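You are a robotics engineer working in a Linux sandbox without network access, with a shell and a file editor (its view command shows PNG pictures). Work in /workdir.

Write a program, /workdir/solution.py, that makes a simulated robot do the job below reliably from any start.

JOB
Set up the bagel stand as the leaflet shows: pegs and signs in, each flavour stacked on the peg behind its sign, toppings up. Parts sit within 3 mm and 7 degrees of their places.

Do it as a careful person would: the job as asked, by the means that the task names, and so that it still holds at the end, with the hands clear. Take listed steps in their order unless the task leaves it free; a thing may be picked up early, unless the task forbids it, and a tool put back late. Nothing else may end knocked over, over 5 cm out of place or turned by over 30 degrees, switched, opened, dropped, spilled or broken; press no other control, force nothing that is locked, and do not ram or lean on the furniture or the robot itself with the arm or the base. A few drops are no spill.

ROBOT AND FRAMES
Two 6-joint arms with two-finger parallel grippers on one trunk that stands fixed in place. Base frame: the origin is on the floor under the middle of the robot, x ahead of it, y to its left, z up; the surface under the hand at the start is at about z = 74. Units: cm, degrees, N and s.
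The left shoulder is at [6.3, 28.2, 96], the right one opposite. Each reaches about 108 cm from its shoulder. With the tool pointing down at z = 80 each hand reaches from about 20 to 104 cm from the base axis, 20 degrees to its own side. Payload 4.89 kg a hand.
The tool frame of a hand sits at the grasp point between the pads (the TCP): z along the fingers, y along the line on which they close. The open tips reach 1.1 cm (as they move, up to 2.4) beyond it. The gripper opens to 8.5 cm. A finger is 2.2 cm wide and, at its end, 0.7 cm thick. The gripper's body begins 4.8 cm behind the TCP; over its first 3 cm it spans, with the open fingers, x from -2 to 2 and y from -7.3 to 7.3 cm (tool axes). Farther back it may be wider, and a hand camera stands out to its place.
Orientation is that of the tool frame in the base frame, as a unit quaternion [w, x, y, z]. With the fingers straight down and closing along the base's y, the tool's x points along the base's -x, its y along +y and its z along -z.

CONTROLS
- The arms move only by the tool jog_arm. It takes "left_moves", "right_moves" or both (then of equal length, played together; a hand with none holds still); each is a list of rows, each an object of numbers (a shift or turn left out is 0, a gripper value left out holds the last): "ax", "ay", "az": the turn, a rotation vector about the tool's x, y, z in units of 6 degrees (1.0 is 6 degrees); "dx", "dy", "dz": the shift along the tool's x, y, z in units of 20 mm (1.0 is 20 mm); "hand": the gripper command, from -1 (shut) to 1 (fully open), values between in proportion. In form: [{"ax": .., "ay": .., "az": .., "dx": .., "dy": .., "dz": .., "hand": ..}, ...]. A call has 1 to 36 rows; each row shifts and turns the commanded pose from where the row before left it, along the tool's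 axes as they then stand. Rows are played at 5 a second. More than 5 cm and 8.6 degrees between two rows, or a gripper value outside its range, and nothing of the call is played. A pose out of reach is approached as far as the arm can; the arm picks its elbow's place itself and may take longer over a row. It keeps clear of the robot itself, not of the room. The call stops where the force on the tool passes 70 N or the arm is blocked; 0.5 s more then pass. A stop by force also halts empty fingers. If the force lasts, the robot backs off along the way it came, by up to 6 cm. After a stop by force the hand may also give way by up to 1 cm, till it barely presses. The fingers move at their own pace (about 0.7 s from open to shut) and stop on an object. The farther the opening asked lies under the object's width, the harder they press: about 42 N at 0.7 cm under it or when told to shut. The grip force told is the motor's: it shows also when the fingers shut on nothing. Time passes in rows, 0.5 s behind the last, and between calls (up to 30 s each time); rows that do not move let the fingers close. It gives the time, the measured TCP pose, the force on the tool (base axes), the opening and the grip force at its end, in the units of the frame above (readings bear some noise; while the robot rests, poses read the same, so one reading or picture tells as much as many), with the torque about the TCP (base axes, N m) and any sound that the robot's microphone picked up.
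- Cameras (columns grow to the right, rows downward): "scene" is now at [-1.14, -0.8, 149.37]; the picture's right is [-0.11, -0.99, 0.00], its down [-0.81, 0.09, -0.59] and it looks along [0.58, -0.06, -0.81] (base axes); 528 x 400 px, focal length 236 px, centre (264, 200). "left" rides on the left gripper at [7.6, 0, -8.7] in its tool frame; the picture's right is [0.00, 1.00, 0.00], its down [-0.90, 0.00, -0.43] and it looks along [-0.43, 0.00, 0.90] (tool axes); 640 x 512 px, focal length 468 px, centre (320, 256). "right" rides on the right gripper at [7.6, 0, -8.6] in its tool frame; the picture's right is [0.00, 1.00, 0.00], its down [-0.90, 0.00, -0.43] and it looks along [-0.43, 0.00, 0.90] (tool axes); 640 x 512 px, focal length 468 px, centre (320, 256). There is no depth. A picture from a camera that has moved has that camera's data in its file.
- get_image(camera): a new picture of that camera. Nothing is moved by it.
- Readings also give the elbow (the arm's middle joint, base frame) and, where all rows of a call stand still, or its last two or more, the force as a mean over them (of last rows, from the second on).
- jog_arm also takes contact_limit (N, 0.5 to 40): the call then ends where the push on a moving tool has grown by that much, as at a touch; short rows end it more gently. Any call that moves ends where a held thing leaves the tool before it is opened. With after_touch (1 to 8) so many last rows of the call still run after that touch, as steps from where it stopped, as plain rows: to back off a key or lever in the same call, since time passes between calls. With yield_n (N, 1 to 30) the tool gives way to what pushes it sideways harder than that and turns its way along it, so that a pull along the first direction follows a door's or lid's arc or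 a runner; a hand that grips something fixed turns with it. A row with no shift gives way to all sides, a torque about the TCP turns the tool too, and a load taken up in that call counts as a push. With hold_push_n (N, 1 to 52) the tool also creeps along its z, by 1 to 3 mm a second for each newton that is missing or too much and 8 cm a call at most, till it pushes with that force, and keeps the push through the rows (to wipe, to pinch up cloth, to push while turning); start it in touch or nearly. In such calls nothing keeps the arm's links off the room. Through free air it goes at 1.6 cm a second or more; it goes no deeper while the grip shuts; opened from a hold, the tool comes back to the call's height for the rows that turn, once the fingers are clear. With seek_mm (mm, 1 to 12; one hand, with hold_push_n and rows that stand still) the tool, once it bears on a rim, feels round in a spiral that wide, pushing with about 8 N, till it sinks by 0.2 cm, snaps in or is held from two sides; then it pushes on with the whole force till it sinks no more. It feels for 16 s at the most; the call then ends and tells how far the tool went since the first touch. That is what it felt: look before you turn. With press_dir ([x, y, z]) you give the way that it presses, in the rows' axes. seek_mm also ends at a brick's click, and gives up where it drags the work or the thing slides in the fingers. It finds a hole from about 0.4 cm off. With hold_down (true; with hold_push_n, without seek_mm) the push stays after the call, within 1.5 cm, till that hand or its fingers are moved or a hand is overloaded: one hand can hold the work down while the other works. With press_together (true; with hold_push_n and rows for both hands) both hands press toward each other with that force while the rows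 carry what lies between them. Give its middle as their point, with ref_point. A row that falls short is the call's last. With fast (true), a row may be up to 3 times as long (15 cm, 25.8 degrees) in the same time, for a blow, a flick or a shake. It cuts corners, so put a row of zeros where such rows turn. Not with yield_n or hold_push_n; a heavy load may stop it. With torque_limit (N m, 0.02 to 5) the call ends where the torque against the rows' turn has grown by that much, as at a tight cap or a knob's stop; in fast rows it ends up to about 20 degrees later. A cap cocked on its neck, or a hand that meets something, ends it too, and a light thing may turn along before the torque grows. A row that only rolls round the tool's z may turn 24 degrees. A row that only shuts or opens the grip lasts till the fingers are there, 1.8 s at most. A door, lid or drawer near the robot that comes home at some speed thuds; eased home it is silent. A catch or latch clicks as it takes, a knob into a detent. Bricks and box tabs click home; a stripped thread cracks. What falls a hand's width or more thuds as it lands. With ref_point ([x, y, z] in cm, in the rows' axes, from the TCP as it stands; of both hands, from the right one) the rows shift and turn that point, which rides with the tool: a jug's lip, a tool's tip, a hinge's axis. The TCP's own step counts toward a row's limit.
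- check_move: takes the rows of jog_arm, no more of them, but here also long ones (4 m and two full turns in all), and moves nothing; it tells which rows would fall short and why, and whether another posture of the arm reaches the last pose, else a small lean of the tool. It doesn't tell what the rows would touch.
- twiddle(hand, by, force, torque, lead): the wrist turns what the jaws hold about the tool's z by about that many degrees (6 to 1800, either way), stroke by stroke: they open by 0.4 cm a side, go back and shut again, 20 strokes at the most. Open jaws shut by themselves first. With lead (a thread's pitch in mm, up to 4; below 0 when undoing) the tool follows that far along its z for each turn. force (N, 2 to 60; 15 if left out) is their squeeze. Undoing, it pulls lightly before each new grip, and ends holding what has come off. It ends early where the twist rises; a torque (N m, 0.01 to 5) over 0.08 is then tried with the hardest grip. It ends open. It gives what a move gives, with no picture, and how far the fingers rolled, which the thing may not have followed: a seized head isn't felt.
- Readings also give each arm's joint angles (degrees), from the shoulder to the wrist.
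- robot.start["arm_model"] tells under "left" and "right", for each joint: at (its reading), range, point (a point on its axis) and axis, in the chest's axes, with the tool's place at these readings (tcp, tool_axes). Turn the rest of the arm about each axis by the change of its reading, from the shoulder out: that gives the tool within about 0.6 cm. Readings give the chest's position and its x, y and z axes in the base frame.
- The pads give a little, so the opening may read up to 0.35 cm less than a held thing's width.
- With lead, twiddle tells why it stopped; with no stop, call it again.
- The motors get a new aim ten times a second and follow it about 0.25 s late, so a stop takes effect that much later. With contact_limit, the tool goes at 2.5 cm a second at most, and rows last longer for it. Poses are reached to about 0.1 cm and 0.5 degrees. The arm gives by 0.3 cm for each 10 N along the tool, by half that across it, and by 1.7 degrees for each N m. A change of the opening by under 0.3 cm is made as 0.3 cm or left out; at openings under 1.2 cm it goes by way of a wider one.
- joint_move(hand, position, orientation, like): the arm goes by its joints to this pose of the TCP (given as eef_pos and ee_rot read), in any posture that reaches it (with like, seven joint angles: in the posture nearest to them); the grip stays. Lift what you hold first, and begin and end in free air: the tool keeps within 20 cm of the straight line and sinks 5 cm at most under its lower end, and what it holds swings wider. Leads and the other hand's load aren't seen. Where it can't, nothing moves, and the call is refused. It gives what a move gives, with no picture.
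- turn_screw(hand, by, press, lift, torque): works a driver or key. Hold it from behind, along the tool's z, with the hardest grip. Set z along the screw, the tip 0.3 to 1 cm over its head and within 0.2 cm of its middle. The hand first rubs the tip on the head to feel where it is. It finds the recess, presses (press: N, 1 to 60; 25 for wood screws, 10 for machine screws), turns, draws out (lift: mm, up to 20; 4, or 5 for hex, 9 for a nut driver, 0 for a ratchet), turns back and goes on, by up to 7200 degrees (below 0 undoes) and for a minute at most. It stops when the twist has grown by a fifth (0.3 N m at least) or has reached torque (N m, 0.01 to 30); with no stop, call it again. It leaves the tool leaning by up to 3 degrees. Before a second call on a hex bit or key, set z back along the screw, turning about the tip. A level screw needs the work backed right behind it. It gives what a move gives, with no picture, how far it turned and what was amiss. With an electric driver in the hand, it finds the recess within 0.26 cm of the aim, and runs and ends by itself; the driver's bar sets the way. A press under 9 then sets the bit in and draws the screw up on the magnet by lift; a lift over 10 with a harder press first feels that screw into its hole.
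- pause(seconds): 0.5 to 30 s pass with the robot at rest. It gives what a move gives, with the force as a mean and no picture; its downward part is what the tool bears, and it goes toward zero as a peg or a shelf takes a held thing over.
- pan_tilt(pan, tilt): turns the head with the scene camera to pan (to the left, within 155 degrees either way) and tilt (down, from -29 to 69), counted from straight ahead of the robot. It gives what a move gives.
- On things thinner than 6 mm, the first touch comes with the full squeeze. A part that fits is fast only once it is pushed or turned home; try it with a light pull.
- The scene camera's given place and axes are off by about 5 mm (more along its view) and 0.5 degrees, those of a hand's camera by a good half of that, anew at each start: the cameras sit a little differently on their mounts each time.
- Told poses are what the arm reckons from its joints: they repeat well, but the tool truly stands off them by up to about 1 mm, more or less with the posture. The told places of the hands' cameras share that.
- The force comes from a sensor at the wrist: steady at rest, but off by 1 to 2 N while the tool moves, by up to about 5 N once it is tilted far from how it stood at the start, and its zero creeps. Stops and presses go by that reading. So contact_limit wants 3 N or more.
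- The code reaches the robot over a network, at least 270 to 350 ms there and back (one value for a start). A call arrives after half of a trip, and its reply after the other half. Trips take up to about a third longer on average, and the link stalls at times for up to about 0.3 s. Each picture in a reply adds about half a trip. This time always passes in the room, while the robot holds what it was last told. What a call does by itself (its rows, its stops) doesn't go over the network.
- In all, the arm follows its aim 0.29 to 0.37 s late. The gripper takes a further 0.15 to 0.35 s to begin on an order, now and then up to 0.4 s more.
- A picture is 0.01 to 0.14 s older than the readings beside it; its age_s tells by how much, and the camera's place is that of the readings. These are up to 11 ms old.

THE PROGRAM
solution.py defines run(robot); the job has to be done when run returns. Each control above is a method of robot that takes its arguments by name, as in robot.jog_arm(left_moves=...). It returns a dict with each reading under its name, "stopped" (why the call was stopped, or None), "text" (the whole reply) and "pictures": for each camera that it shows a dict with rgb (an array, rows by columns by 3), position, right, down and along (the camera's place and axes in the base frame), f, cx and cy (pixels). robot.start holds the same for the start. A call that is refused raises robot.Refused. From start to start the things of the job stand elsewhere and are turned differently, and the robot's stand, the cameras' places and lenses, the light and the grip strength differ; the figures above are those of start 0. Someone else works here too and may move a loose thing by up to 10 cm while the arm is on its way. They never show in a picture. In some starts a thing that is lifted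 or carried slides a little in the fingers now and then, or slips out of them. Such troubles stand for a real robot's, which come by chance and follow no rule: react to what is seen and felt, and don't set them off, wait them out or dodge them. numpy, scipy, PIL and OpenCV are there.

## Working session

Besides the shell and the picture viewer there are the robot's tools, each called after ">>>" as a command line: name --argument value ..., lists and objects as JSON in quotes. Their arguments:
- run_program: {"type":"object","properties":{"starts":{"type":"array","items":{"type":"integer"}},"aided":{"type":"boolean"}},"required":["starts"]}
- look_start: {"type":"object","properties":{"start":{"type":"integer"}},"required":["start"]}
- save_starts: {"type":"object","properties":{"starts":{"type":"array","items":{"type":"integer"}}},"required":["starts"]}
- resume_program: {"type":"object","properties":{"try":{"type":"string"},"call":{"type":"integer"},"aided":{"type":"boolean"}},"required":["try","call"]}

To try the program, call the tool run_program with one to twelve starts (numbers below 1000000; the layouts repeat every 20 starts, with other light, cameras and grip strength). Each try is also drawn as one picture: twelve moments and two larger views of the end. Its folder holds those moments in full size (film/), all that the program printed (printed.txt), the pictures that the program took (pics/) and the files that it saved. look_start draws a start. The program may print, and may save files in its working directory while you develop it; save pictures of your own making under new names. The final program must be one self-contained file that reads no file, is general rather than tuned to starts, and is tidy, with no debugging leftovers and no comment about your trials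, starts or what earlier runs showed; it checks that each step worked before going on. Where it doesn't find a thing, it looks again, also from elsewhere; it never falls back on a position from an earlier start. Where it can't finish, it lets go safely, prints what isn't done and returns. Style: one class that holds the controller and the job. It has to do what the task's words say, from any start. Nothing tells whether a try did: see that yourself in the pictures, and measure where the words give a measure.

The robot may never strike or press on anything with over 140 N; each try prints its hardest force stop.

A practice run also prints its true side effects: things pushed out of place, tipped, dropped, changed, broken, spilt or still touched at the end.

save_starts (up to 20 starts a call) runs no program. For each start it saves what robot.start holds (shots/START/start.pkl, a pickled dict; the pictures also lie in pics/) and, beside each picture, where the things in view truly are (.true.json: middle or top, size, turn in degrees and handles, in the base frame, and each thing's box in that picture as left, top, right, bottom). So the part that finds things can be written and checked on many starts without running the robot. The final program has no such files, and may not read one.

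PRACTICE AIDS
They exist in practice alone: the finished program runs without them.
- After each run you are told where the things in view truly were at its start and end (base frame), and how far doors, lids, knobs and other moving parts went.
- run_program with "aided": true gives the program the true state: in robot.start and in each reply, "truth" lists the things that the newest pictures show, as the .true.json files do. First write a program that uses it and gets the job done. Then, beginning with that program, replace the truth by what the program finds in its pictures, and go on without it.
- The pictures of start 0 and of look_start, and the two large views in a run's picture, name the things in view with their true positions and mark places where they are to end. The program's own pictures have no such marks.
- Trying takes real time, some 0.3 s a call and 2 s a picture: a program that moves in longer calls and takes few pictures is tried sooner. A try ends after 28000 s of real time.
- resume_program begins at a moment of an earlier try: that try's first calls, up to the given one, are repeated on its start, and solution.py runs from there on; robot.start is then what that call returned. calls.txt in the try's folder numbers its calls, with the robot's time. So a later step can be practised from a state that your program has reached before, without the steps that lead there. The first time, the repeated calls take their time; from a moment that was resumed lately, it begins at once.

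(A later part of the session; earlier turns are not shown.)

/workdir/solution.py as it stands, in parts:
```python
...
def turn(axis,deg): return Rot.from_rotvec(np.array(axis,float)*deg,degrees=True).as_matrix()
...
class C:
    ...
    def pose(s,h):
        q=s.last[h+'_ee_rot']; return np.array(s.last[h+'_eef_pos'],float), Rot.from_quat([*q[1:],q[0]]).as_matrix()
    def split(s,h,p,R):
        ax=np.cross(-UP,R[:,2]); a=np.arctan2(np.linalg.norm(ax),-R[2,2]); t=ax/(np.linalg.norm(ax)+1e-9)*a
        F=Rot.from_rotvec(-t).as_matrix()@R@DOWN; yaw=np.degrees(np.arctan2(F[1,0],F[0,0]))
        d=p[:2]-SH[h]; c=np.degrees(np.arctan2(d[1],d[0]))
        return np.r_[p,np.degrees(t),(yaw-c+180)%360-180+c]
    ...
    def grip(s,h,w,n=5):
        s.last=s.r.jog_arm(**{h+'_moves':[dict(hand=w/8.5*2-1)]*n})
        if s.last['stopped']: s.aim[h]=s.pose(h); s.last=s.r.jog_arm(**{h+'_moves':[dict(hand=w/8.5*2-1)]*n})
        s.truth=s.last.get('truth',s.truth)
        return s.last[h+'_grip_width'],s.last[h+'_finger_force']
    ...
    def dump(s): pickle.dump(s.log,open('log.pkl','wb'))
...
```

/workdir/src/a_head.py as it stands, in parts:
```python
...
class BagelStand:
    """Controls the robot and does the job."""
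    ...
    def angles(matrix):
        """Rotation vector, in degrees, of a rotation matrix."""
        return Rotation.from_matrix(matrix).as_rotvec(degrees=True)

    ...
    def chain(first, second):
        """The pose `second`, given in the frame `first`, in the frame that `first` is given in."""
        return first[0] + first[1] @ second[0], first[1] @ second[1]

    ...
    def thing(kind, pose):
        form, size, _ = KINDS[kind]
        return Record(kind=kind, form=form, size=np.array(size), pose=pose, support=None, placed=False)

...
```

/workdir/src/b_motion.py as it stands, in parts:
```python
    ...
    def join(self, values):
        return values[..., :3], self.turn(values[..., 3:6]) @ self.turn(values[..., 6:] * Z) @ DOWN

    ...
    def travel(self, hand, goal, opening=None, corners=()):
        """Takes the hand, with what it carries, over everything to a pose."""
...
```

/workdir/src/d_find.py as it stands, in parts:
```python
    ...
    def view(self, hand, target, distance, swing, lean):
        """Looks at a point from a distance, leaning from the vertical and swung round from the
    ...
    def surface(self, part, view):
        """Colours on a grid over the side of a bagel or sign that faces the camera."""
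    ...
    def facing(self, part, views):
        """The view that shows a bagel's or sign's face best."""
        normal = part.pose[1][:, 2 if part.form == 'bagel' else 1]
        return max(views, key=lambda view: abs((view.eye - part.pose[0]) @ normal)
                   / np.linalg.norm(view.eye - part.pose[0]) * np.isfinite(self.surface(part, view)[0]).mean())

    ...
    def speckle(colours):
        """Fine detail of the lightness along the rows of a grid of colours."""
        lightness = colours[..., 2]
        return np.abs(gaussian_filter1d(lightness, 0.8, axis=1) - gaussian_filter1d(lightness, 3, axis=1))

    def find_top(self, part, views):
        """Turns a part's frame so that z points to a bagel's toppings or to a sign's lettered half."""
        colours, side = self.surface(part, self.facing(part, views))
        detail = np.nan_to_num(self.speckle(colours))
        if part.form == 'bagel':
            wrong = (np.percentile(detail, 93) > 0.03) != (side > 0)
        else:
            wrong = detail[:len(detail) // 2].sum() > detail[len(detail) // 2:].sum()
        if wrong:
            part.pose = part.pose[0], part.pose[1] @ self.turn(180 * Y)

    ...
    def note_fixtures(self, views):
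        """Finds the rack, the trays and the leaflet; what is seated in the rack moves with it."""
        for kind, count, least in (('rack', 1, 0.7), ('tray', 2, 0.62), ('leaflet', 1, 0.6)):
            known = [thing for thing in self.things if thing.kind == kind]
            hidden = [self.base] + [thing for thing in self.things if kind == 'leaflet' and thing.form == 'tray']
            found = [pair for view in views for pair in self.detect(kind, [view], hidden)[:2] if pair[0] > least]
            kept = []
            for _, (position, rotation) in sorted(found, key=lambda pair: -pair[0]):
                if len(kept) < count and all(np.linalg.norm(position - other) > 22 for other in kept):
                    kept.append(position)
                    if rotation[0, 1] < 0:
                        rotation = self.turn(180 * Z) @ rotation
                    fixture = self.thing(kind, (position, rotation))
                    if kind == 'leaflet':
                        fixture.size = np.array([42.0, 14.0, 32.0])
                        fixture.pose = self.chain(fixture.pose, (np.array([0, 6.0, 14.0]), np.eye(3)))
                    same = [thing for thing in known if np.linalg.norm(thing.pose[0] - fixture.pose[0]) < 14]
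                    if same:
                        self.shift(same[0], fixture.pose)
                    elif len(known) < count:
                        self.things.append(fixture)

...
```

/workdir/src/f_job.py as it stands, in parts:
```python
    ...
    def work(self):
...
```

```bash
cd /workdir; cat > dev/hook.py <<'E'


# ======================= development harness (not part of the final program)
import pickle, copy, sys, time, traceback
np.set_printoptions(suppress=True, linewidth=200, precision=2)
FAULT = {}
#FAULTS#
class Rec:
    def __init__(s, robot):
        s.r = robot; s.start = robot.start; s.Refused = robot.Refused; s.n = 0; s.clock = robot.start['clock']; s.f = open('trace.txt', 'w'); s.truth = None; s.pics = 0
    def say(s, *a):
        print('%4d %6.1f' % (s.n, s.clock), *a, file=s.f, flush=True)
    def __getattr__(s, name):
        def call(**kw):
            s.n += 1
            try: r = getattr(s.r, name)(**kw)
            except s.Refused as e:
                s.say('  REFUSED', name, e); raise
            s.clock = r.get('clock', s.clock)
            if name == 'get_image': s.truth = r.get('truth'); s.pics += 1; s.pic = {k: v for k, v in r['pictures'][kw['camera']].items() if k != 'rgb'}
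            if name == 'check_move' and 'fall short' in r['text']: s.say('  unreachable', r['text'][:200])
            if name == 'jog_arm':
                h = 'left' if 'left_moves' in kw else 'right'
                s.say('    jog', h[0], len(kw[h + '_moves']), np.array(r[h + '_eef_pos']), 'w', r[h + '_grip_width'], r[h + '_finger_force'], 'F', np.array(r[h + '_ft_force']),
                      {k: v for k, v in kw.items() if 'moves' not in k} or '', r['stopped'] or '', r.get('sound') or r.get('sounds') or '')
            return r
        return call
def stack():
    f = sys._getframe(2); o = []
    while f:
        if f.f_code.co_name in BagelStand.__dict__ and f.f_code.co_qualname.startswith('BagelStand'): o.append(f.f_code.co_name)
        f = f.f_back
    return '<'.join(o[:3])
class Dev(BagelStand):
    def __init__(s, robot):
        s.log = []; s.counts = {}; super().__init__(robot)
    def look(s, hand):
        v = super().look(hand); v.i = len(s.log); v.truth = s.robot.truth
        s.log.append(dict(h=hand, tag=stack(), n=s.robot.n, k=s.robot.pics, pic=s.robot.pic, truth=v.truth,
                          last={k: x for k, x in s.reply.items() if k not in ('pictures', 'truth', 'arm_model')},
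                          state=copy.deepcopy((s.arms, s.things, s.base))))
        s.robot.say('  look', v.i, hand, stack()); return v
    def err(s, kind, pose, truth):
        c = [t for t in truth or [] if t['name'].endswith(kind)]
        if not c: return ''
        t = min(c, key=lambda t: np.linalg.norm(pose[0] - t['centre']))
        return 'err %s tilt %s' % (pose[0] - t['centre'], t.get('tilt'))
    def match(s, thing, views, *a, **k):
        r, p = super().match(thing, views, *a, **k); w = stack()
        if not w.startswith('note_'):
            s.robot.say('    match', thing.kind, w.split('<')[0], '%.2f' % r, 'moved', p[0] - thing.pose[0], s.angles(p[1] @ thing.pose[1].T).round(1), s.err(thing.kind, p, views[-1].truth))
        return r, p
    def find_top(s, part, views):
        c, side = s.surface(part, s.facing(part, views)); d = np.nan_to_num(s.speckle(c)); before = part.pose[1]
        super().find_top(part, views)
        s.robot.say('    top', part.kind, 'p93 %.3f' % np.percentile(d, 93), 'seen %.2f' % np.isfinite(c).mean(), 'halves %.0f %.0f' % (d[:len(d) // 2].sum(), d[len(d) // 2:].sum()), 'z', part.pose[1][:, 2], 'FLIPPED' * (before is not part.pose[1]))
    def survey(s):
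        super().survey()
        for h, a in s.arms.items(): s.robot.say('arm', h, a.offset, a.camera_shift, s.angles(a.camera_turn), a.white)
        T = [t for e in s.log for t in e['truth'] or []]
        for t in s.things: s.robot.say('thing', t.kind, t.pose[0], '%.1f' % s.angles(t.pose[1])[2], s.err(t.kind, t.pose, T))
        if len(s.things) != 21: print('survey found', len(s.things))
    def attempt(s, seat):
        s.robot.say('ATTEMPT', seat.kind, seat.position); s.seat = seat; s.counts['attempts'] = s.counts.get('attempts', 0) + 1
        super().attempt(seat)
    def choose(s, part, seat):
        p = super().choose(part, seat)
        s.robot.say('  plan', p.hand, '%.2f' % p.cost, 'seat' if p.seat else 'ASIDE', s.split(p.hand, p.pick), s.split(p.hand, p.goal)); return p
    def inspect(s, kind, position):
        p = super().inspect(kind, position)
        s.robot.say('  inspect', kind, position, '->', p and (p.pose[0], p.pose[1][2], s.err(kind, p.pose, s.robot.truth))); return p
    def detect(s, kind, views, hidden=(), tumbled=False, near=None):
        f = super().detect(kind, views, hidden, tumbled, near)
        if tumbled or 'bagel' not in kind: s.robot.say('    detect', kind, [v.i for v in views], *['%.2f %s' % (r, p[0].round(1)) for r, p in f[:3]])
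        return f
    def insert(s, plan):
        part = s.arms[plan.hand].load; n = s.counts[part.kind] = s.counts.get(part.kind, 0) + 1
        if (part.kind, n) in FAULT:
            x, y, z, roll = FAULT[part.kind, n]; h = plan.hand
            p = s.chain(s.base.pose, (np.array([x, y, 0.]), np.eye(3)))[0]; p[2] = z
            R = s.pose(h)[1]; R = R @ s.turn(roll * Y)
            s.travel(h, (p - R @ part.hold[0], R)); s.robot.say('  FAULT drop'); s.grip(h, 8.5); s.robot.pause(seconds=1)
            part.pose = s.chain(s.pose(h), part.hold)
            raise RuntimeError('the %s was dropped on purpose' % part.kind)
        return super().insert(plan)
def run(robot):
    r = Rec(robot); s = Dev(r); t = time.process_time()
    global print
    import builtins
    def print(*a, **k):
        builtins.print(*a, **k)
        if 'file' not in k: r.say('PRINT', *a)
    try: s.work()
    except Exception: print(traceback.format_exc())
    finally:
        pickle.dump(s.log, open('log.pkl', 'wb'))
        print('clock %.0f cpu %.0f calls %d pics %d attempts %d' % (r.clock, time.process_time() - t, r.n, r.pics, s.counts.get('attempts', 0)))
E
cat > build.sh <<'E'
#!/bin/bash
# build.sh [dev [python line]]
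cd /workdir
cat src/[a-f]_*.py > solution.py
if [ "$1" = dev ]; then python3 - "$2" <<'P'
import sys
open('/workdir/solution.py','a').write(open('/workdir/dev/hook.py').read().replace('#FAULTS#',sys.argv[1]))
P
fi
python3 -c "import ast;ast.parse(open('/workdir/solution.py').read())"
E
chmod +x build.sh
python3 - <<'E'
p='/workdir/src/d_find.py'; s=open(p).read()
s=s.replace("""for pair in self.detect(kind, [view], hidden)[:2] if pair[0] > least]
""","""for pair in self.detect(kind, [view], hidden)[:3]
                     if pair[0] > least and (kind != 'leaflet' or abs(pair[1][1][0, 1]) > 0.7)]
""")
s=s.replace("""        colours, side = self.surface(part, self.facing(part, views))
        detail""","""        view = self.facing(part, views)
        colours, side = self.surface(part, view)
        detail""")
s=s.replace("wrong = (np.percentile(detail, 93) > 0.03) != (side > 0)","""plain = np.interp(np.linalg.norm(view.eye - part.pose[0]), [14, 28], [0.05, 0.03])
            wrong = (np.percentile(detail, 93) > plain) != (side > 0)""")
open(p,'w').write(s)
E
./build.sh dev
```

```text
(no output)
```

>>> run_program --starts '[0]' --aided true

```text
start 0: the program ran to its end; ended at 693 s after 357 calls; force stops 0; side effects: none; picture: runs/014_start0/film.png
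truly, at the start (base frame, cm): marble stand base middle [48.8, -6.0, 75.3], turned -84.0 degrees; short peg middle [65.7, -4.5, 79.2], turned -86.0 degrees; flax sign middle [62.0, -13.8, 76.9], turned -86.0 degrees; flax bagel middle [55.9, 19.8, 75.4], turned -86.0 degrees; flax bagel middle [42.3, 26.7, 75.4], turned -16.0 degrees; flax bagel middle [64.8, -27.9, 75.4], turned 62.0 degrees; long peg middle [66.4, -13.5, 80.2], turned -86.0 degrees; sesame sign middle [60.7, 4.2, 76.9], turned -86.0 degrees; sesame bagel middle [38.5, 18.5, 75.4], turned -61.0 degrees; sesame bagel middle [50.9, 27.4, 75.4], turned 9.0 degrees; sesame bagel middle [56.3, -29.9, 75.4], turned 87.0 degrees; sesame bagel middle [53.6, -38.4, 75.4], turned 157.0 degrees; short peg middle [65.1, 4.5, 79.2], turned -86.0 degrees; beetroot sign middle [61.4, -4.8, 76.9], turned -86.0 degrees; beetroot bagel middle [47.2, 19.2, 75.4], turned -36.0 degrees; beetroot bagel middle [47.7, -31.6, 75.4], turned 42.0 degrees
truly, at the end (base frame, cm): marble stand base middle [48.8, -6.0, 75.3], turned -84.0 degrees; flax sign middle [43.6, 2.3, 77.3], turned -84.0 degrees; flax bagel middle [49.9, 2.9, 77.6], turned -90.0 degrees; flax bagel middle [49.6, 3.0, 79.6], turned -17.0 degrees; flax bagel middle [49.8, 2.8, 81.6], turned 65.0 degrees; long peg middle [50.8, -5.8, 80.6], turned -74.0 degrees; sesame sign middle [44.5, -6.6, 77.3], turned -84.0 degrees; sesame bagel middle [50.7, -5.7, 79.6], turned -21.0 degrees; sesame bagel middle [50.7, -5.9, 77.6], turned -1.0 degrees; sesame bagel middle [50.8, -5.8, 81.6], turned 132.0 degrees; sesame bagel middle [50.8, -5.7, 83.6], turned -178.0 degrees; short peg middle [49.9, 3.0, 79.6], turned -81.0 degrees; beetroot sign middle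 [45.4, -15.2, 77.3], turned -83.0 degrees; beetroot bagel middle [51.8, -14.5, 77.6], turned -49.0 degrees; beetroot bagel middle [51.8, -14.3, 81.6], turned 45.0 degrees; beetroot bagel middle [51.8, -14.4, 79.6], turned 131.0 degrees
The bagel stand is set up.
clock 693 cpu 22 calls 357 pics 113 attempts 17
```

View /workdir/runs/014_start0/film.png

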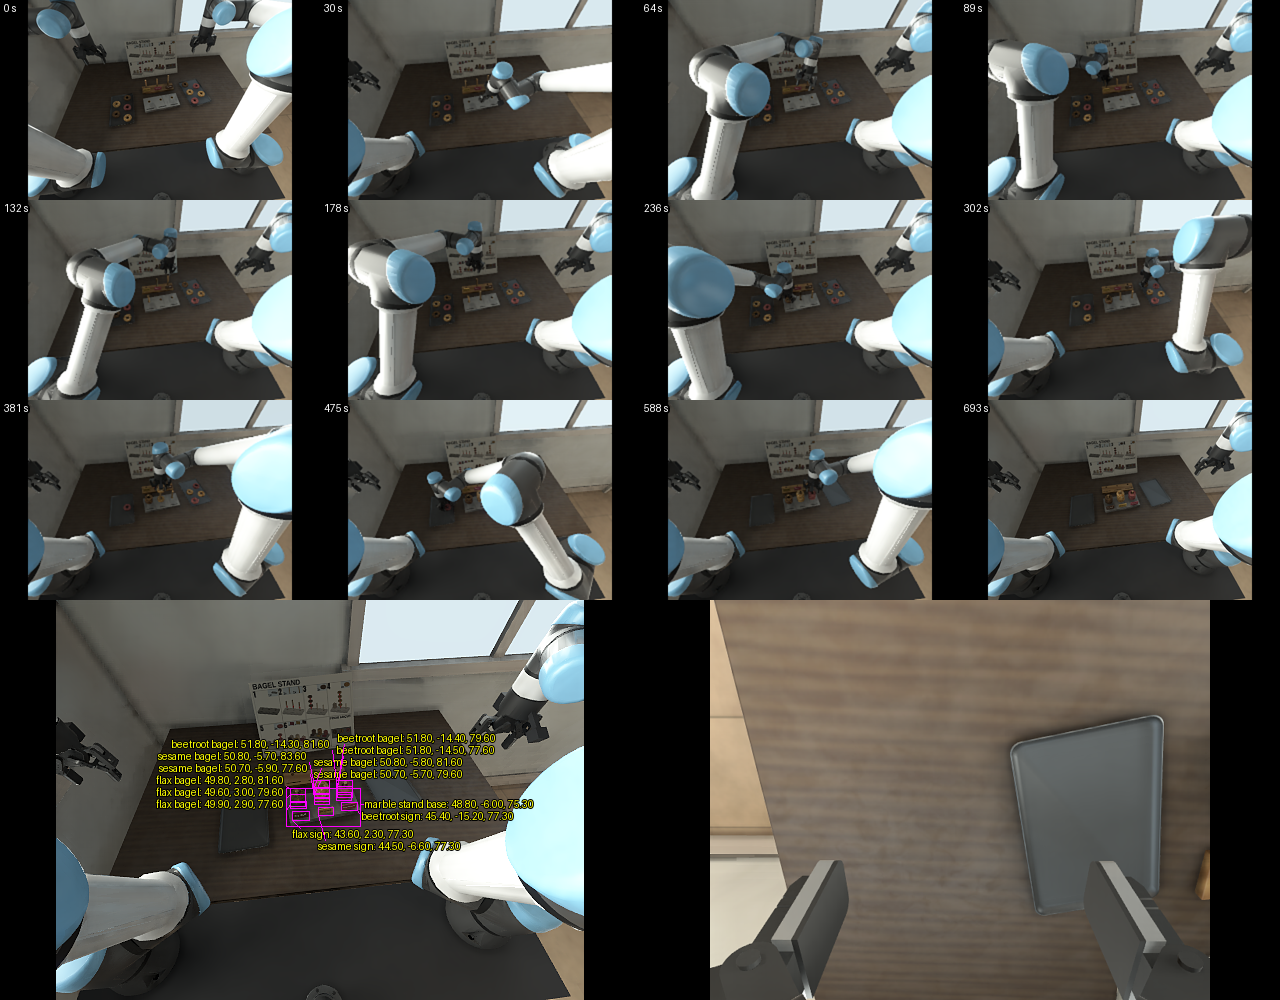

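```bash
cd /workdir; grep -v ' jog ' runs/014_start0/trace.txt | cut -c1-170 | sed -n 1,130p
```

```text
   3    5.4   look 0 left view<overview<overviews
   3    5.4     detect base [0] 0.98 [49.  -5.8 75.3] 0.74 [91.6 12.9 75.3] 0.74 [85.1  5.1 75.3]
   3    5.4     match base find_base 0.01 moved [0. 0. 0.] [0. 0. 0.] err [0.2  0.25 0.  ] tilt 0
   3    5.4     match base find_base 1.00 moved [ 0.03  0.18 -0.  ] [ 0.  0. -0.] err [ 0.23  0.43 -0.  ] tilt 0
   5    9.1   look 1 left view<overview<overviews
   8   16.8   look 2 right view<overview<overviews
   8   16.8     detect rack [0] 0.89 [63.8 -4.1 74.9] 0.61 [72.8 -4.3 74.9] 0.60 [72.4  1.7 74.9]
   8   16.8     detect rack [1] 0.87 [63.8 -4.  74.9] 0.58 [54.3  4.3 74.9] 0.53 [ 64.4 -10.6  74.9]
   8   16.8     detect rack [2] 0.94 [64.  -4.6 74.9] 0.74 [72.3  5.  74.9] 0.60 [63.6  2.3 74.9]
   8   16.8     detect tray [0] 0.99 [47.1 23.5 74.6] 0.63 [40.4 23.1 74.6] 0.60 [36.1 22.5 74.6]
   8   16.8     detect tray [1] 0.96 [47.  23.6 74.6] 0.77 [ 57.2 -33.6  74.6] 0.66 [40.4 23.1 74.6]
   8   16.8     detect tray [2] 0.86 [ 57.3 -33.2  74.6] 0.48 [ 62.6 -32.1  74.6] 0.46 [ 62.7 -36.6  74.6]
   8   16.8     detect leaflet [0] 0.83 [57.9 65.4 76. ] 0.83 [53.9 65.4 76. ] 0.81 [63.  65.4 76. ]
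   8   16.8     detect leaflet [1] 1.00 [80.1 -2.4 76. ] 0.78 [80.5 -6.9 76. ] 0.75 [ 80.8 -10.7  76. ]
   8   16.8     detect leaflet [2] 1.00 [80.2 -4.7 76. ] 0.53 [ 80.8 -12.   76. ] 0.50 [ 79.5 -24.6  76. ]
  10   22.1   look 3 right view<calibrate_arm<survey
  12   26.1   look 4 right view<calibrate_arm<survey
  14   30.2   look 5 right view<calibrate_arm<survey
  16   34.4   look 6 right view<calibrate_arm<survey
  18   38.4   look 7 right view<calibrate_arm<survey
  21   47.7   look 8 left view<calibrate_arm<survey
  23   51.8   look 9 left view<calibrate_arm<survey
  25   56.0   look 10 left view<calibrate_arm<survey
  27   60.0   look 11 left view<calibrate_arm<survey
  29   64.1   look 12 left view<calibrate_arm<survey
  29   64.1     detect rack [0] 0.85 [63.7 -4.6 74.9] 0.59 [72.7 -4.8 74.9] 0.56 [72.4 -0.8 74.9]
  29   64.1     detect rack [1] 0.82 [63.8 -4.4 74.9] 0.57 [54.1  3.9 74.9] 0.54 [64.1 -7.8 74.9]
  29   64.1     detect rack [2] 0.95 [63.9 -4.8 74.9] 0.74 [72.2  5.2 74.9] 0.60 [63.5  2.2 74.9]
  29   64.1     detect tray [0] 0.99 [46.9 23.3 74.6] 0.63 [40.3 22.7 74.6] 0.57 [35.5 22.5 74.6]
  29   64.1     detect tray [1] 0.96 [47.  23.2 74.6] 0.85 [ 57.  -34.1  74.6] 0.67 [40.4 22.7 74.6]
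  29   64.1     detect tray [2] 0.90 [ 57.1 -33.7  74.6] 0.48 [ 62.6 -36.9  74.6] 0.48 [ 63.6 -32.2  74.6]
  29   64.1     detect leaflet [0] 0.83 [59.5 64.9 76. ] 0.81 [63.3 64.9 76. ] 0.81 [67.1 64.9 76. ]
  29   64.1     detect leaflet [1] 1.00 [80.  -2.8 76. ] 0.78 [ 80.9 -13.2  76. ] 0.77 [79.7  0.5 76. ]
  29   64.1     detect leaflet [2] 1.00 [80.2 -5.  76. ] 0.66 [ 70.  -25.6  76. ] 0.60 [ 80.7 -11.   76. ]
  31   70.4   look 13 left view<note_rack<survey
  33   73.5   look 14 left view<note_rack<survey
  33   73.5 arm left [ 0.   -0.03  0.05] [-0.17 -0.06 -0.06] [ 0.08 -0.21  0.  ] [ 0.04 -0.01  0.  ]
  33   73.5 arm right [-0.   -0.   -0.11] [-0.21 -0.11 -0.92] [ 0.1  -0.1  -0.04] [ 0.02 -0.03  0.  ]
  33   73.5 thing base [48.88 -5.99 75.3 ] -83.9 err [0.08 0.01 0.  ] tilt 0
  33   73.5 thing rack [63.72 -4.85 74.9 ] -85.7 
  33   73.5 thing tray [46.88 23.25 74.6 ] -176.1 
  33   73.5 thing tray [ 57.1  -33.74  74.6 ] -167.1 
  33   73.5 thing leaflet [85.95 -2.3  90.  ] -84.9 
  33   73.5 thing flax bagel [55.98 19.69 75.4 ] -20.1 err [ 0.08 -0.11  0.  ] tilt 0
  33   73.5 thing flax bagel [42.28 26.67 75.4 ] -82.6 err [-0.02 -0.03  0.  ] tilt 0
  33   73.5 thing sesame bagel [50.96 27.4  75.4 ] 134.5 err [ 0.06 -0.    0.  ] tilt 0
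  33   73.5 thing beetroot bagel [47.25 19.17 75.4 ] -144.3 err [ 0.05 -0.03  0.  ] tilt 0
  33   73.5 thing flax bagel [ 64.84 -27.98  75.4 ] 19.7 err [ 0.04 -0.08  0.  ] tilt 0
  33   73.5 thing sesame bagel [38.61 18.43 75.4 ] 145.2 err [ 0.11 -0.07  0.  ] tilt 0
  33   73.5 thing sesame bagel [ 56.26 -29.85  75.4 ] -145.4 err [-0.04  0.05  0.  ] tilt 0
  33   73.5 thing beetroot bagel [ 62.16 -36.72  75.4 ] -156.3 err [14.46 -5.12  0.  ] tilt 0
  33   73.5 thing beetroot bagel [ 47.7  -31.57  75.4 ] 17.4 err [-0.    0.03  0.  ] tilt 0
  33   73.5 thing sesame bagel [ 53.52 -38.32  75.4 ] 3.2 err [-0.08  0.08  0.  ] tilt 0
  33   73.5 thing sesame sign [60.89  4.31 76.9 ] -85.4 err [0.19 0.11 0.  ] tilt 0
  33   73.5 thing beetroot sign [61.38 -4.77 76.9 ] -86.0 err [-0.02  0.03 -0.  ] tilt 0
  33   73.5 thing flax sign [ 62.01 -13.77  76.9 ] -85.5 err [ 0.01  0.03 -0.  ] tilt 0
  33   73.5 thing short peg [65.3   4.48 79.2 ] -85.7 err [ 0.2  -0.02  0.  ] tilt 0
  33   73.5 thing short peg [65.91 -4.51 79.2 ] -85.7 err [ 0.21 -0.01  0.  ] tilt 0
  33   73.5 thing long peg [ 66.47 -13.48  80.2 ] -85.7 err [ 0.07  0.02 -0.  ] tilt 0
  33   73.5 ATTEMPT short peg [-8.8  2.   4.3]
  34   73.5   plan left 1.09 seat [ 65.3    4.48  81.74  -0.     0.     0.   -25.7 ] [ 49.93   2.97  82.14   0.     0.    -0.   -23.89]
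  36   79.8   look 15 left approach<attempt<fill
  36   79.8     match short peg approach 0.65 moved [-0.09  0.05 -0.  ] [ 0. -0.  0.] err [0.11 0.02 0.  ] tilt 0
  38   82.1   look 16 left approach<attempt<fill
  38   82.1     match short peg approach 0.77 moved [-0.05  0.   -0.  ] [ 0. -0.  0.] err [0.06 0.02 0.  ] tilt 0
  40   85.7   look 17 left approach<attempt<fill
  40   85.7     match short peg approach 0.84 moved [-0.06  0.04 -0.  ] [-0. -0.  0.] err [-0.    0.07  0.  ] tilt 0
  44   94.9   look 18 left insert<attempt<fill
  44   94.9     match short peg check_hold 1.00 moved [0.02 0.01 0.13] [ 0.  -0.1 -0. ] err [0.01 0.01 0.15] tilt 0
  44   94.9     match base check_base 1.00 moved [-0.01 -0.02  0.  ] [-0.  -0.   0.1] err [ 0.06 -0.01  0.  ] tilt 0
  49  118.4   look 19 left insert<attempt<fill
  49  118.4     match short peg check_hold 0.54 moved [ 0.   -0.01  0.02] [-0. -0.  0.] err [ 0.02 -0.02  0.07] tilt 1
  53  125.0   look 20 left verify<attempt<fill
  53  125.0     match short peg seated 0.90 moved [0.02 0.03 0.01] [-0.1  0.1 -0. ] err [ 0.02 -0.03  0.01] tilt 0
  53  125.0 ATTEMPT long peg [0.  2.  5.3]
  54  125.0   plan left 1.29 seat [ 66.47 -13.48  83.74   0.     0.    -0.   -40.7 ] [ 50.85  -5.8   84.14  -0.     0.     0.   -38.81]
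  56  130.0   look 21 left approach<attempt<fill
  56  130.0     match long peg approach 0.81 moved [ 0.03  0.2  -0.  ] [ 0. -0. -0.] err [ 0.11  0.02 -0.  ] tilt 0
  58  132.3   look 22 left approach<attempt<fill
  58  132.3     match long peg approach 0.86 moved [-0.12  0.03 -0.  ] [ 0. -0. -0.] err [-0.01  0.05 -0.  ] tilt 0
  60  136.0   look 23 left approach<attempt<fill
  60  136.0     match long peg approach 0.96 moved [-0.01 -0.01  0.  ] [ 0. -0.  0.] err [-0.01  0.04 -0.  ] tilt 0
  64  145.1   look 24 left insert<attempt<fill
  64  145.1     match long peg check_hold 1.00 moved [0.02 0.01 0.11] [-0.1 -0.   0. ] err [0.03 0.04 0.1 ] tilt 0
  64  145.1     match base check_base 0.98 moved [ 0.04  0.02 -0.  ] [ 0. -0.  0.] err [0.1 0.  0. ] tilt 0
  68  167.3   look 25 left insert<attempt<fill
  68  167.3     match long peg check_hold 0.68 moved [ 0.05 -0.    0.37] [ 0.  -0.3 -0. ] err [ 0.1  -0.01  0.43] tilt 3
  72  173.9   look 26 left verify<attempt<fill
  72  173.9     match long peg seated 0.87 moved [0.02 0.02 0.02] [-0.   0.1 -0. ] err [0.11 0.04 0.02] tilt 0
  72  173.9 ATTEMPT short peg [8.8 2.  4.3]
  73  173.9   plan left 1.29 seat [ 65.91  -4.51  81.74  -0.     0.     0.   -40.7 ] [ 51.84 -14.53  82.14   0.     0.    -0.   -38.81]
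  75  178.4   look 27 left approach<attempt<fill
  75  178.4     match short peg approach 0.79 moved [-0.02  0.22 -0.  ] [ 0. -0.  0.] err [0.09 0.11 0.  ] tilt 0
  77  180.7   look 28 left approach<attempt<fill
  77  180.7     match short peg approach 0.80 moved [-0.08 -0.02 -0.  ] [ 0. -0. -0.] err [0.02 0.09 0.  ] tilt 0
  79  184.3   look 29 left approach<attempt<fill
  79  184.3     match short peg approach 0.89 moved [0.01 0.01 0.  ] [ 0. -0. -0.] err [0.03 0.1  0.  ] tilt 0
  83  193.4   look 30 left insert<attempt<fill
  83  193.4     match short peg check_hold 1.00 moved [0.03 0.04 0.01] [ 0.2 -0.2  0. ] err [0.08 0.07 0.04] tilt 0
  83  193.4     match base check_base 0.94 moved [ 0. -0. -0.] [ 0.  -0.   0.1] err [0.11 0.   0.  ] tilt 0
  89  203.6   look 31 left insert<attempt<fill
  89  203.6     match short peg check_hold 0.60 moved [ 0.01 -0.02  0.15] [-0.1 -0.  -0. ] err [0.02 0.01 0.16] tilt 1
  93  209.5   look 32 left verify<attempt<fill
  93  209.5     match short peg seated 0.77 moved [-0.02 -0.02 -0.  ] [ 0.  -0.1  0. ] err [ 0.03  0.05 -0.  ] tilt 0
  93  209.5 ATTEMPT flax bagel [-8.8  2.   2.3]
  94  209.5   plan left 6.45 seat [ 55.98  19.69  76.58   0.     0.    -0.   -40.13] [ 49.94   2.97  79.75   0.    -0.     0.   -43.76]
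  96  215.3   look 33 left approach<attempt<fill
  96  215.3     match flax bagel approach 0.90 moved [-0.01  0.08 -0.  ] [0. 0. 0.] err [ 0.07 -0.03  0.  ] tilt 0
  98  217.7   look 34 left approach<attempt<fill
  98  217.7     match flax bagel approach 0.93 moved [-0.01 -0.02 -0.  ] [ 0.  0. -0.] err [ 0.05 -0.04  0.  ] tilt 0
  98  217.7     top flax bagel p93 0.129 seen 1.00 halves 95 107 z [ 0. -0.  1.] 
 100  220.4   look 35 left approach<attempt<fill
 100  220.4     match flax bagel approach 0.87 moved [-0.01  0.04 -0.  ] [ 0.  0. -0.] err [ 0.04 -0.01 -0.  ] tilt 0
 104  229.9   look 36 left insert<attempt<fill
 104  229.9     match flax bagel check_hold 0.92 moved [ 0.02 -0.01 -0.05] [0.3 0.5 0. ] err [0.04 0.04 0.  ] tilt 0
 104  229.9     match base check_base 0.96 moved [-0.05 -0.02  0.  ] [-0.  -0.  -0.1] err [ 0.05 -0.02  0.  ] tilt 0
 110  241.5   look 37 left verify<attempt<fill
 110  241.5     match flax bagel seated 0.83 moved [0.05 0.01 0.01] [ 0.  -0.1  0. ] err [0.05 0.05 0.01] tilt 0
 110  241.5 ATTEMPT flax bagel [-8.8  2.   4.3]
 112  247.7   plan right 1.70 seat [42.28 26.67 76.58  0.    0.   -0.   47.41] [49.9   2.95 80.9   0.   -0.    0.   46.17]
 114  254.8   look 38 right approach<attempt<fill
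 114  254.8     match flax bagel approach 0.92 moved [-0.02  0.06 -0.  ] [-0.  0.  0.] err [-0.04  0.03  0.  ] tilt 0
 116  257.9   look 39 right approach<attempt<fill
 116  257.9     match flax bagel approach 0.90 moved [ 0.   -0.02 -0.  ] [-0.  0.  0.] err [-0.03  0.01  0.  ] tilt 0
 116  257.9     top flax bagel p93 0.129 seen 1.00 halves 100 108 z [0. 0. 1.] 
 118  260.6   look 40 right approach<attempt<fill
 118  260.6     match flax bagel approach 0.88 moved [ 0. -0. -0.] [-0.  0.  0.] err [-0.03  0.01 -0.  ] tilt 0
 122  270.5   look 41 right insert<attempt<fill
 122  270.5     match flax bagel check_hold 0.74 moved [ 0.06 -0.03 -0.01] [-0.1  0.2 -0. ] err [0.01 0.02 0.03] tilt 0
 122  270.5     match base check_base 0.99 moved [-0.04  0.03  0.  ] [ 0.  0. -0.] err [0.01 0.01 0.  ] tilt 0
```

```bash
cd /workdir; awk '$1>=41 && $1<=52 || $1>=65&&$1<=69 || $1>=84&&$1<=90 || $1>=99&&$1<=110' runs/014_start0/trace.txt | grep -v match | cut -c1-260;  echo; awk '$1>122' runs/014_start0/trace.txt | grep -v ' jog \| look ' | cut -c1-150 | awk '{$2="";print}' | grep -v 'check_base\|approach 0.[89]\|approach 1'
```

```text
  41   89.0     jog l 5 [65.23  4.56 81.84] w 1.2 42.1 F [-0.4 -0.5  0.7]   
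  42   90.7     jog l 4 [65.25  4.68 84.46] w 1.2 41.9 F [-0.2  0.   0.2]   
  43   94.9     jog l 16 [50.01  3.06 84.75] w 1.2 41.8 F [-0.2 -0.1  0.1]   
  44   94.9   look 18 left insert<attempt<fill
  45   96.6     jog l 1 [49.99  3.06 84.63] w 1.2 41.5 F [0.  0.1 0.4]   
  46   97.8     jog l 1 [49.96  2.88 84.61] w 1.2 41.7 F [-0.3 -0.2 -0.3]   
  47   99.6     jog l 7 [49.97  2.87 83.53] w 1.2 41.8 F [-1.2  0.8 -0.1] {'contact_limit': 6} stopped in row 5 (left hand): the force on the tool changed by as much as was asked; the commanded pose now lies on the row's line, as far along as the tool got 
  48  118.4     jog l 3 [50.06  3.07 82.15] w 1.17 42.2 F [-8.3 -5.4  8.5] {'hold_push_n': 8, 'seek_mm': 4, 'press_dir': [-0.003181786820283041, -0.00546563380253523, 0.9999800013399103]}  
  49  118.4   look 19 left insert<attempt<fill
  50  122.1     jog l 5 [50.05  3.06 82.16] w 3.03 0.0 F [0.2 0.1 0.2]   
  51  123.7     jog l 3 [50.33  3.28 83.89] w 3.03 0.0 F [-0.4  0.2 -0.1]   
  52  125.0     jog l 2 [50.2   3.1  90.18] w 3.03 0.0 F [-0.1 -0.1 -0.1]   
  65  146.8     jog l 1 [50.91 -5.74 86.41] w 1.2 41.9 F [ 0.  -0.4  0.1]   
  66  148.7     jog l 7 [50.86 -5.75 85.37] w 1.2 41.6 F [-0.2  0.2 -0.4] {'contact_limit': 6} stopped in row 5 (left hand): the force on the tool changed by as much as was asked; the commanded pose now lies on the row's line, as far along as the tool got 
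  67  167.3     jog l 3 [50.5  -6.04 83.95] w 1.2 41.8 F [8.5 8.5 5.9] {'hold_push_n': 8, 'seek_mm': 4, 'press_dir': [-0.008876500385695547, -0.0011165660990121989, 0.9999599797097126]}  
  68  167.3   look 25 left insert<attempt<fill
  69  171.0     jog l 5 [50.54 -6.03 83.96] w 3.03 0.0 F [-0.6  0.2  0.3]   
  84  195.2     jog l 1 [ 51.85 -14.65  84.6 ] w 1.2 42.0 F [-0.3 -0.2  0.3]   
  85  196.3     jog l 1 [ 51.85 -14.65  84.6 ] w 1.2 41.9 F [-0.1 -0.2  0.5]   
  86  197.5     jog l 1 [ 51.85 -14.65  84.6 ] w 1.2 42.0 F [ 0.1 -0.2  0.5]   
  87  199.5     jog l 7 [ 51.82 -14.6   83.5 ] w 1.2 42.1 F [-0.5  0.2  0.4] {'contact_limit': 6} stopped in row 6 (left hand): the force on the tool changed by as much as was asked; the commanded pose now lies on the row's line, as far along as the tool got 
  88  203.6     jog l 3 [ 51.77 -14.6   82.09] w 1.2 41.9 F [ 0.1 -0.4  1.7] {'hold_push_n': 8, 'seek_mm': 4, 'press_dir': [0.0012226418869906702, -0.002551339453212937, 0.999995997898897]} stopped in row 3 (left hand): it sank and bears again, or is held from
  89  203.6   look 31 left insert<attempt<fill
  90  206.5     jog l 5 [ 51.77 -14.6   82.1 ] w 3.03 0.0 F [-0.2 -0.4  0.9]   
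  99  220.4     jog l 6 [56.   19.72 76.49] w 6.63 0.0 F [-0.3 -0.1  0.7] {'contact_limit': 5}  
 100  220.4   look 35 left approach<attempt<fill
 101  223.4     jog l 5 [56.   19.72 76.5 ] w 5.37 3.2 F [-0.5  0.1  0.9]   
 102  225.1     jog l 4 [56.   19.72 79.09] w 5.37 3.0 F [-0.2 -0.2 -0.6]   
 103  229.9     jog l 19 [50.1   2.91 87.15] w 5.37 3.0 F [-0.4 -0.5  0.2]   
 104  229.9   look 36 left insert<attempt<fill
 105  231.6     jog l 1 [49.94  2.92 87.23] w 5.37 3.2 F [-0.3  0.1  0.4]   
 106  235.8     jog l 16 [50.02  2.89 79.69] w 5.37 3.2 F [-0.1 -0.4  0. ] {'contact_limit': 5}  
 107  238.5     jog l 5 [50.01  2.89 79.68] w 6.6 0.1 F [-0.2 -0.3  0.3]   
 108  240.1     jog l 3 [49.97  2.92 81.68] w 6.6 0.1 F [ 0.1 -0.3 -0.1]   
 109  241.5     jog l 2 [50.01  2.91 87.7 ] w 6.6 0.1 F [-0.3 -0.1  0. ]   
 110  241.5   look 37 left verify<attempt<fill
 110  241.5 ATTEMPT flax bagel [-8.8  2.   4.3]

127  match flax bagel seated 0.81 moved [-0.12 0.06 -0.07] [ 0. 0.1 -0. ] err [ 0.14 0.04 -0.07] tilt 0
127  ATTEMPT flax bagel [-8.8 2. 6.3]
128  plan right 4.79 seat [ 64.84 -27.98 76.58 -0. 0. 0. 49.65] [49.86 2.97 82.9 0. -0. 0. 51.15]
132  top flax bagel p93 0.128 seen 1.00 halves 97 109 z [0. 0. 1.]
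143  match flax bagel check_hold 0.67 moved [ 0.05 0.02 -0.06] [-0.2 0. 0. ] err [ 0.04 0.1 -0.08] tilt 0
148  match flax bagel seated 0.88 moved [-0.01 -0.05 -0.13] [-0. -0. 0.] err [ 0.07 0.13 -0.13] tilt 0
148  ATTEMPT sesame bagel [0. 2. 2.3]
149  plan right 1.24 seat [50.96 27.4 76.58 -0. -0. 0. 54.51] [50.81 -5.77 81.75 0. -0. 0. 46.1 ]
151  match sesame bagel approach 0.79 moved [-0.05 0.06 0. ] [ 0. -0. -0.] err [0.01 0.05 0. ] tilt 0
153  top sesame bagel p93 0.154 seen 1.00 halves 138 136 z [ 0. -0. 1.]
159  match sesame bagel check_hold 0.62 moved [ 0.05 -0.01 -0.02] [-0.4 0.4 -0. ] err [-0.01 0.02 0.08] tilt 0
167  match sesame bagel seated 0.64 moved [-0.02 -0.09 -0.09] [-0.1 0.1 -0. ] err [ 0.11 0.03 -0.09] tilt 0
167  ATTEMPT sesame bagel [0. 2. 4.3]
168  plan right 6.11 seat [ 38.61 18.43 76.58 0. -0. 0. -44.77] [50.83 -5.77 81.75 0. -0. 0. -3.9 ]
172  top sesame bagel p93 0.149 seen 1.00 halves 134 129 z [-0. -0. 1.]
180  match sesame bagel check_hold 0.51 moved [ 0.06 -0.06 -0.32] [-0. 0.4 -0. ] err [ 0.18 0.01 -0.28] tilt 0
187  match sesame bagel seated 0.78 moved [-0.02 0.06 -0.05] [ 0.1 -0. -0. ] err [ 0.1 -0.01 -0.05] tilt 0
187  ATTEMPT sesame bagel [0. 2. 6.3]
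188  plan right 1.18 seat [ 56.26 -29.85 76.58 -0. -0. 0. -45.44] [50.82 -5.77 82.9 0. 0. -0. 1.13]
192  match sesame bagel approach 0.79 moved [-0.01 -0.04 -0. ] [ 0. 0. -0.] err [ 0.05 -0. 0. ] tilt 0
192  top sesame bagel p93 0.147 seen 1.00 halves 130 125 z [0. 0. 1.]
201  match sesame bagel check_hold 0.63 moved [ 0.03 -0.03 -0.07] [ 0. 0.2 -0. ] err [ 0.18 0.05 -0.02] tilt 0
207  match sesame bagel seated 0.79 moved [ 0.02 -0. -0.01] [ 0.1 -0.1 -0. ] err [ 0.07 0.04 -0.01] tilt 0
207  ATTEMPT sesame bagel [0. 2. 8.3]
208  plan right 0.98 seat [ 53.52 -38.32 76.58 -0. -0. 0. -26.78] [50.85 -5.76 84.9 0. 0. -0. -8.87]
212  top sesame bagel p93 0.131 seen 1.00 halves 121 113 z [-0. 0. 1.]
218  match sesame bagel check_hold 0.61 moved [-0.03 -0.03 -0.03] [ 0. -0.3 0. ] err [ 0.09 0.01 -0. ] tilt 0
223  match sesame bagel seated 0.72 moved [0.04 0.01 0.06] [-0. -0. 0.] err [0.08 0.05 0.06] tilt 0
223  ATTEMPT beetroot bagel [8.8 2. 2.3]
224  plan right 1.14 seat [47.25 19.17 76.58 -0. -0. 0. 55.74] [ 51.78 -14.51 79.75 0. 0. -0. 41.13]
228  top beetroot bagel p93 0.075 seen 1.00 halves 66 58 z [ 0. -0. 1.]
236  match beetroot bagel check_hold 0.92 moved [ 0.08 -0. 0.02] [-0.4 0.4 0. ] err [0.07 0.04 0.07] tilt 0
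244  match beetroot bagel seated 0.78 moved [0.04 0.01 0.05] [-0. -0. -0.] err [0.07 0.02 0.05] tilt 0
244  ATTEMPT beetroot bagel [8.8 2. 4.3]
245  plan right 1.13 seat [ 62.16 -36.72 76.58 -0. -0. 0. -46.28] [ 51.83 -14.5 80.9 0. 0. -0. -18.87]
249  match beetroot bagel approach 0.00 moved [0. 0. 0.] [0. 0. 0.] err [14.51 -5.13 0. ] tilt 0
252  detect rack [75] 0.97 [63.9 -4.6 74.9] 0.62 [ 73.3 -12.8 74.9] 0.60 [ 55.5 -13.9 74.9]
252  detect tray [75] 0.91 [ 57.2 -33.8 74.6] 0.57 [ 50. -35. 74.6] 0.53 [ 64. -32.3 74.6]
252  detect leaflet [75] 0.47 [79.6 -5.1 76. ] 0.30 [ 67.4 -61.8 76. ] 0.28 [ 45.9 -41.5 76. ]
252  detect beetroot bagel [75] 1.00 [ 54.5 -34.1 74.8] 1.00 [ 54.6 -34.3 77. ] 1.00 [ 54.5 -34.1 74.7]
260  detect beetroot bagel [76, 77, 78, 79] 0.99 [ 54.6 -34.2 75.4] 0.99 [ 54.6 -34.2 75.4] 0.99 [ 54.6 -34.2 75.4]
260  match beetroot bagel inspect 0.99 moved [-0. 0. -0.] [-0.1 -0.3 -0. ] err [ 6.87 -2.62 -0.02] tilt 0
260  match beetroot bagel inspect 0.99 moved [ 0. -0. -0.] [-0. -0. -0.] err [ 6.87 -2.62 -0.02] tilt 0
260  match beetroot bagel level 0.99 moved [-0. 0. -0.] [ 0. -0. 0.] err [ 6.87 -2.62 0. ] tilt 0
260  top beetroot bagel p93 0.041 seen 1.00 halves 38 37 z [-0. -0. 1.]
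260  inspect beetroot bagel [ 54.54 -34.14 74.77] -> (array([ 54.57, -34.22, 75.4 ]), array([0., 0., 1.]), 'err [ 6.87 -2.62 0. ] tilt 0'
260  ATTEMPT beetroot bagel [8.8 2. 4.3]
261  plan right 0.88 seat [ 54.57 -34.22 76.58 0. -0. 0. 8.38] [ 51.83 -14.5 80.9 0. 0. -0. 26.13]
265  top beetroot bagel p93 0.077 seen 1.00 halves 65 56 z [-0. -0. 1.]
271  match beetroot bagel check_hold 0.82 moved [ 0.04 -0.02 -0.04] [-0.1 0.5 0. ] err [0.15 0.06 8.4 ] tilt 0
279  match beetroot bagel seated 0.83 moved [0.02 0.08 0.05] [ 0.1 -0. 0. ] err [0.03 0.09 2.05] tilt 0
279  ATTEMPT beetroot bagel [8.8 2. 6.3]
280  plan right 6.64 seat [ 47.7 -31.57 76.58 -0. -0. 0. -22.63] [ 51.81 -14.49 82.9 0. 0. -0. -18.88]
284  top beetroot bagel p93 0.079 seen 1.00 halves 65 58 z [-0. 0. 1.]
290  match beetroot bagel check_hold 0.83 moved [ 0.01 -0.1 0. ] [-0.1 0.1 0. ] err [ 0.05 -0.1 0. ] tilt 0
296  match beetroot bagel seated 1.00 moved [0.06 0.17 0.02] [ 0.1 -0. 0. ] err [ 0.07 -0.05 0.02] tilt 0
296  ATTEMPT flax sign [-8.8 -4.4 2. ]
297  plan right 1.06 seat [ 62.01 -13.52 78.93 0. -0. 0. 3.56] [43.56 2.29 79.33 0. 0. -0. 6.13]
299  match flax sign approach 0.59 moved [-0.22 -0.12 -0. ] [ 0. -0. -0.2] err [-0.21 -0.04 -0. ] tilt 0
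301  match flax sign approach 0.54 moved [0.3 0.05 0. ] [-0. 0. 0.4] err [ 0.09 0.01 -0. ] tilt 0
303  match flax sign approach 0.62 moved [ 0. 0.04 -0. ] [-0. -0. 0.1] err [ 0.09 0.05 -0. ] tilt 0
307  match flax sign check_hold 0.97 moved [ 0.02 -0.05 -0.1 ] [ 0. -1. -0.1] err [ 0.13 0.02 -0.06] tilt 0
313  match flax sign seated 1.00 moved [0.18 0.08 0.12] [-0.1 0.6 0. ] err [0.08 0.02 0.12] tilt 5
313  ATTEMPT sesame sign [ 0. -4.4 2. ]
314  plan right 1.10 seat [61.19 4.57 78.93 0. 0. -0. 3.68] [44.44 -6.51 79.33 0. 0. -0. 6.1 ]
324  match sesame sign check_hold 1.00 moved [ 0.03 -0.03 -0.01] [ 0. 0.2 -0.2] err [0.03 0.06 0.02] tilt 0
329  match sesame sign seated 1.00 moved [ 0.01 -0.05 0.02] [ 0.2 0.1 -0. ] err [0.05 0.05 0.02] tilt 0
329  ATTEMPT beetroot sign [ 8.8 -4.4 2. ]
330  plan right 0.97 seat [61.53 -4.52 78.93 0. -0. 0. 3.05] [ 45.46 -15.24 79.33 0. 0. -0. 6.06]
340  match beetroot sign check_hold 1.00 moved [ 0.04 -0.03 -0.01] [ 0. -1.1 -0. ] err [ 0.09 -0. 0.02] tilt 0
346  match beetroot sign seated 1.00 moved [ 0.01 0.02 -0.09] [-0.1 -0.2 -0. ] err [ 0.08 -0.02 -0.09] tilt 0
347  match beetroot sign seated 1.00 moved [ 0.01 0.02 -0.09] [-0.1 -0.1 0. ] err [ 0.07 -0.02 -0.09] tilt 0
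348  match sesame sign seated 1.00 moved [ 0.04 -0.02 -0. ] [ 0. 0.1 -0.1] err [ 0.08 0.09 -0. ] tilt 0
349  match flax sign seated 0.00 moved [0. 0. 0.] [0. 0. 0.] err [ 0.01 -0.04 0. ] tilt 5
351  match flax sign seated 1.00 moved [0.09 0.1 0.1 ] [-0.2 0.3 0.1] err [0.1 0.05 0.1 ] tilt 5
352  match beetroot bagel seated 0.00 moved [0. 0. 0.] [0. 0. 0.] err [ 0.03 -0.27 0. ] tilt 0
354  match beetroot bagel seated 1.00 moved [0.04 0.19 0.03] [ 0.1 -0. 0. ] err [ 0.06 -0.07 0.03] tilt 0
355  match sesame bagel seated 0.75 moved [-0.02 0.08 0.04] [ 0. -0. -0.] err [ 0.08 -0.04 0.04] tilt 0
356  match flax bagel seated 0.79 moved [-0.01 0.01 -0.01] [ 0. 0. -0.] err [ 0.16 0.14 -0.01] tilt 0
357  PRINT The bagel stand is set up.
357  PRINT clock 693 cpu 22 calls 357 pics 113 attempts 17
```

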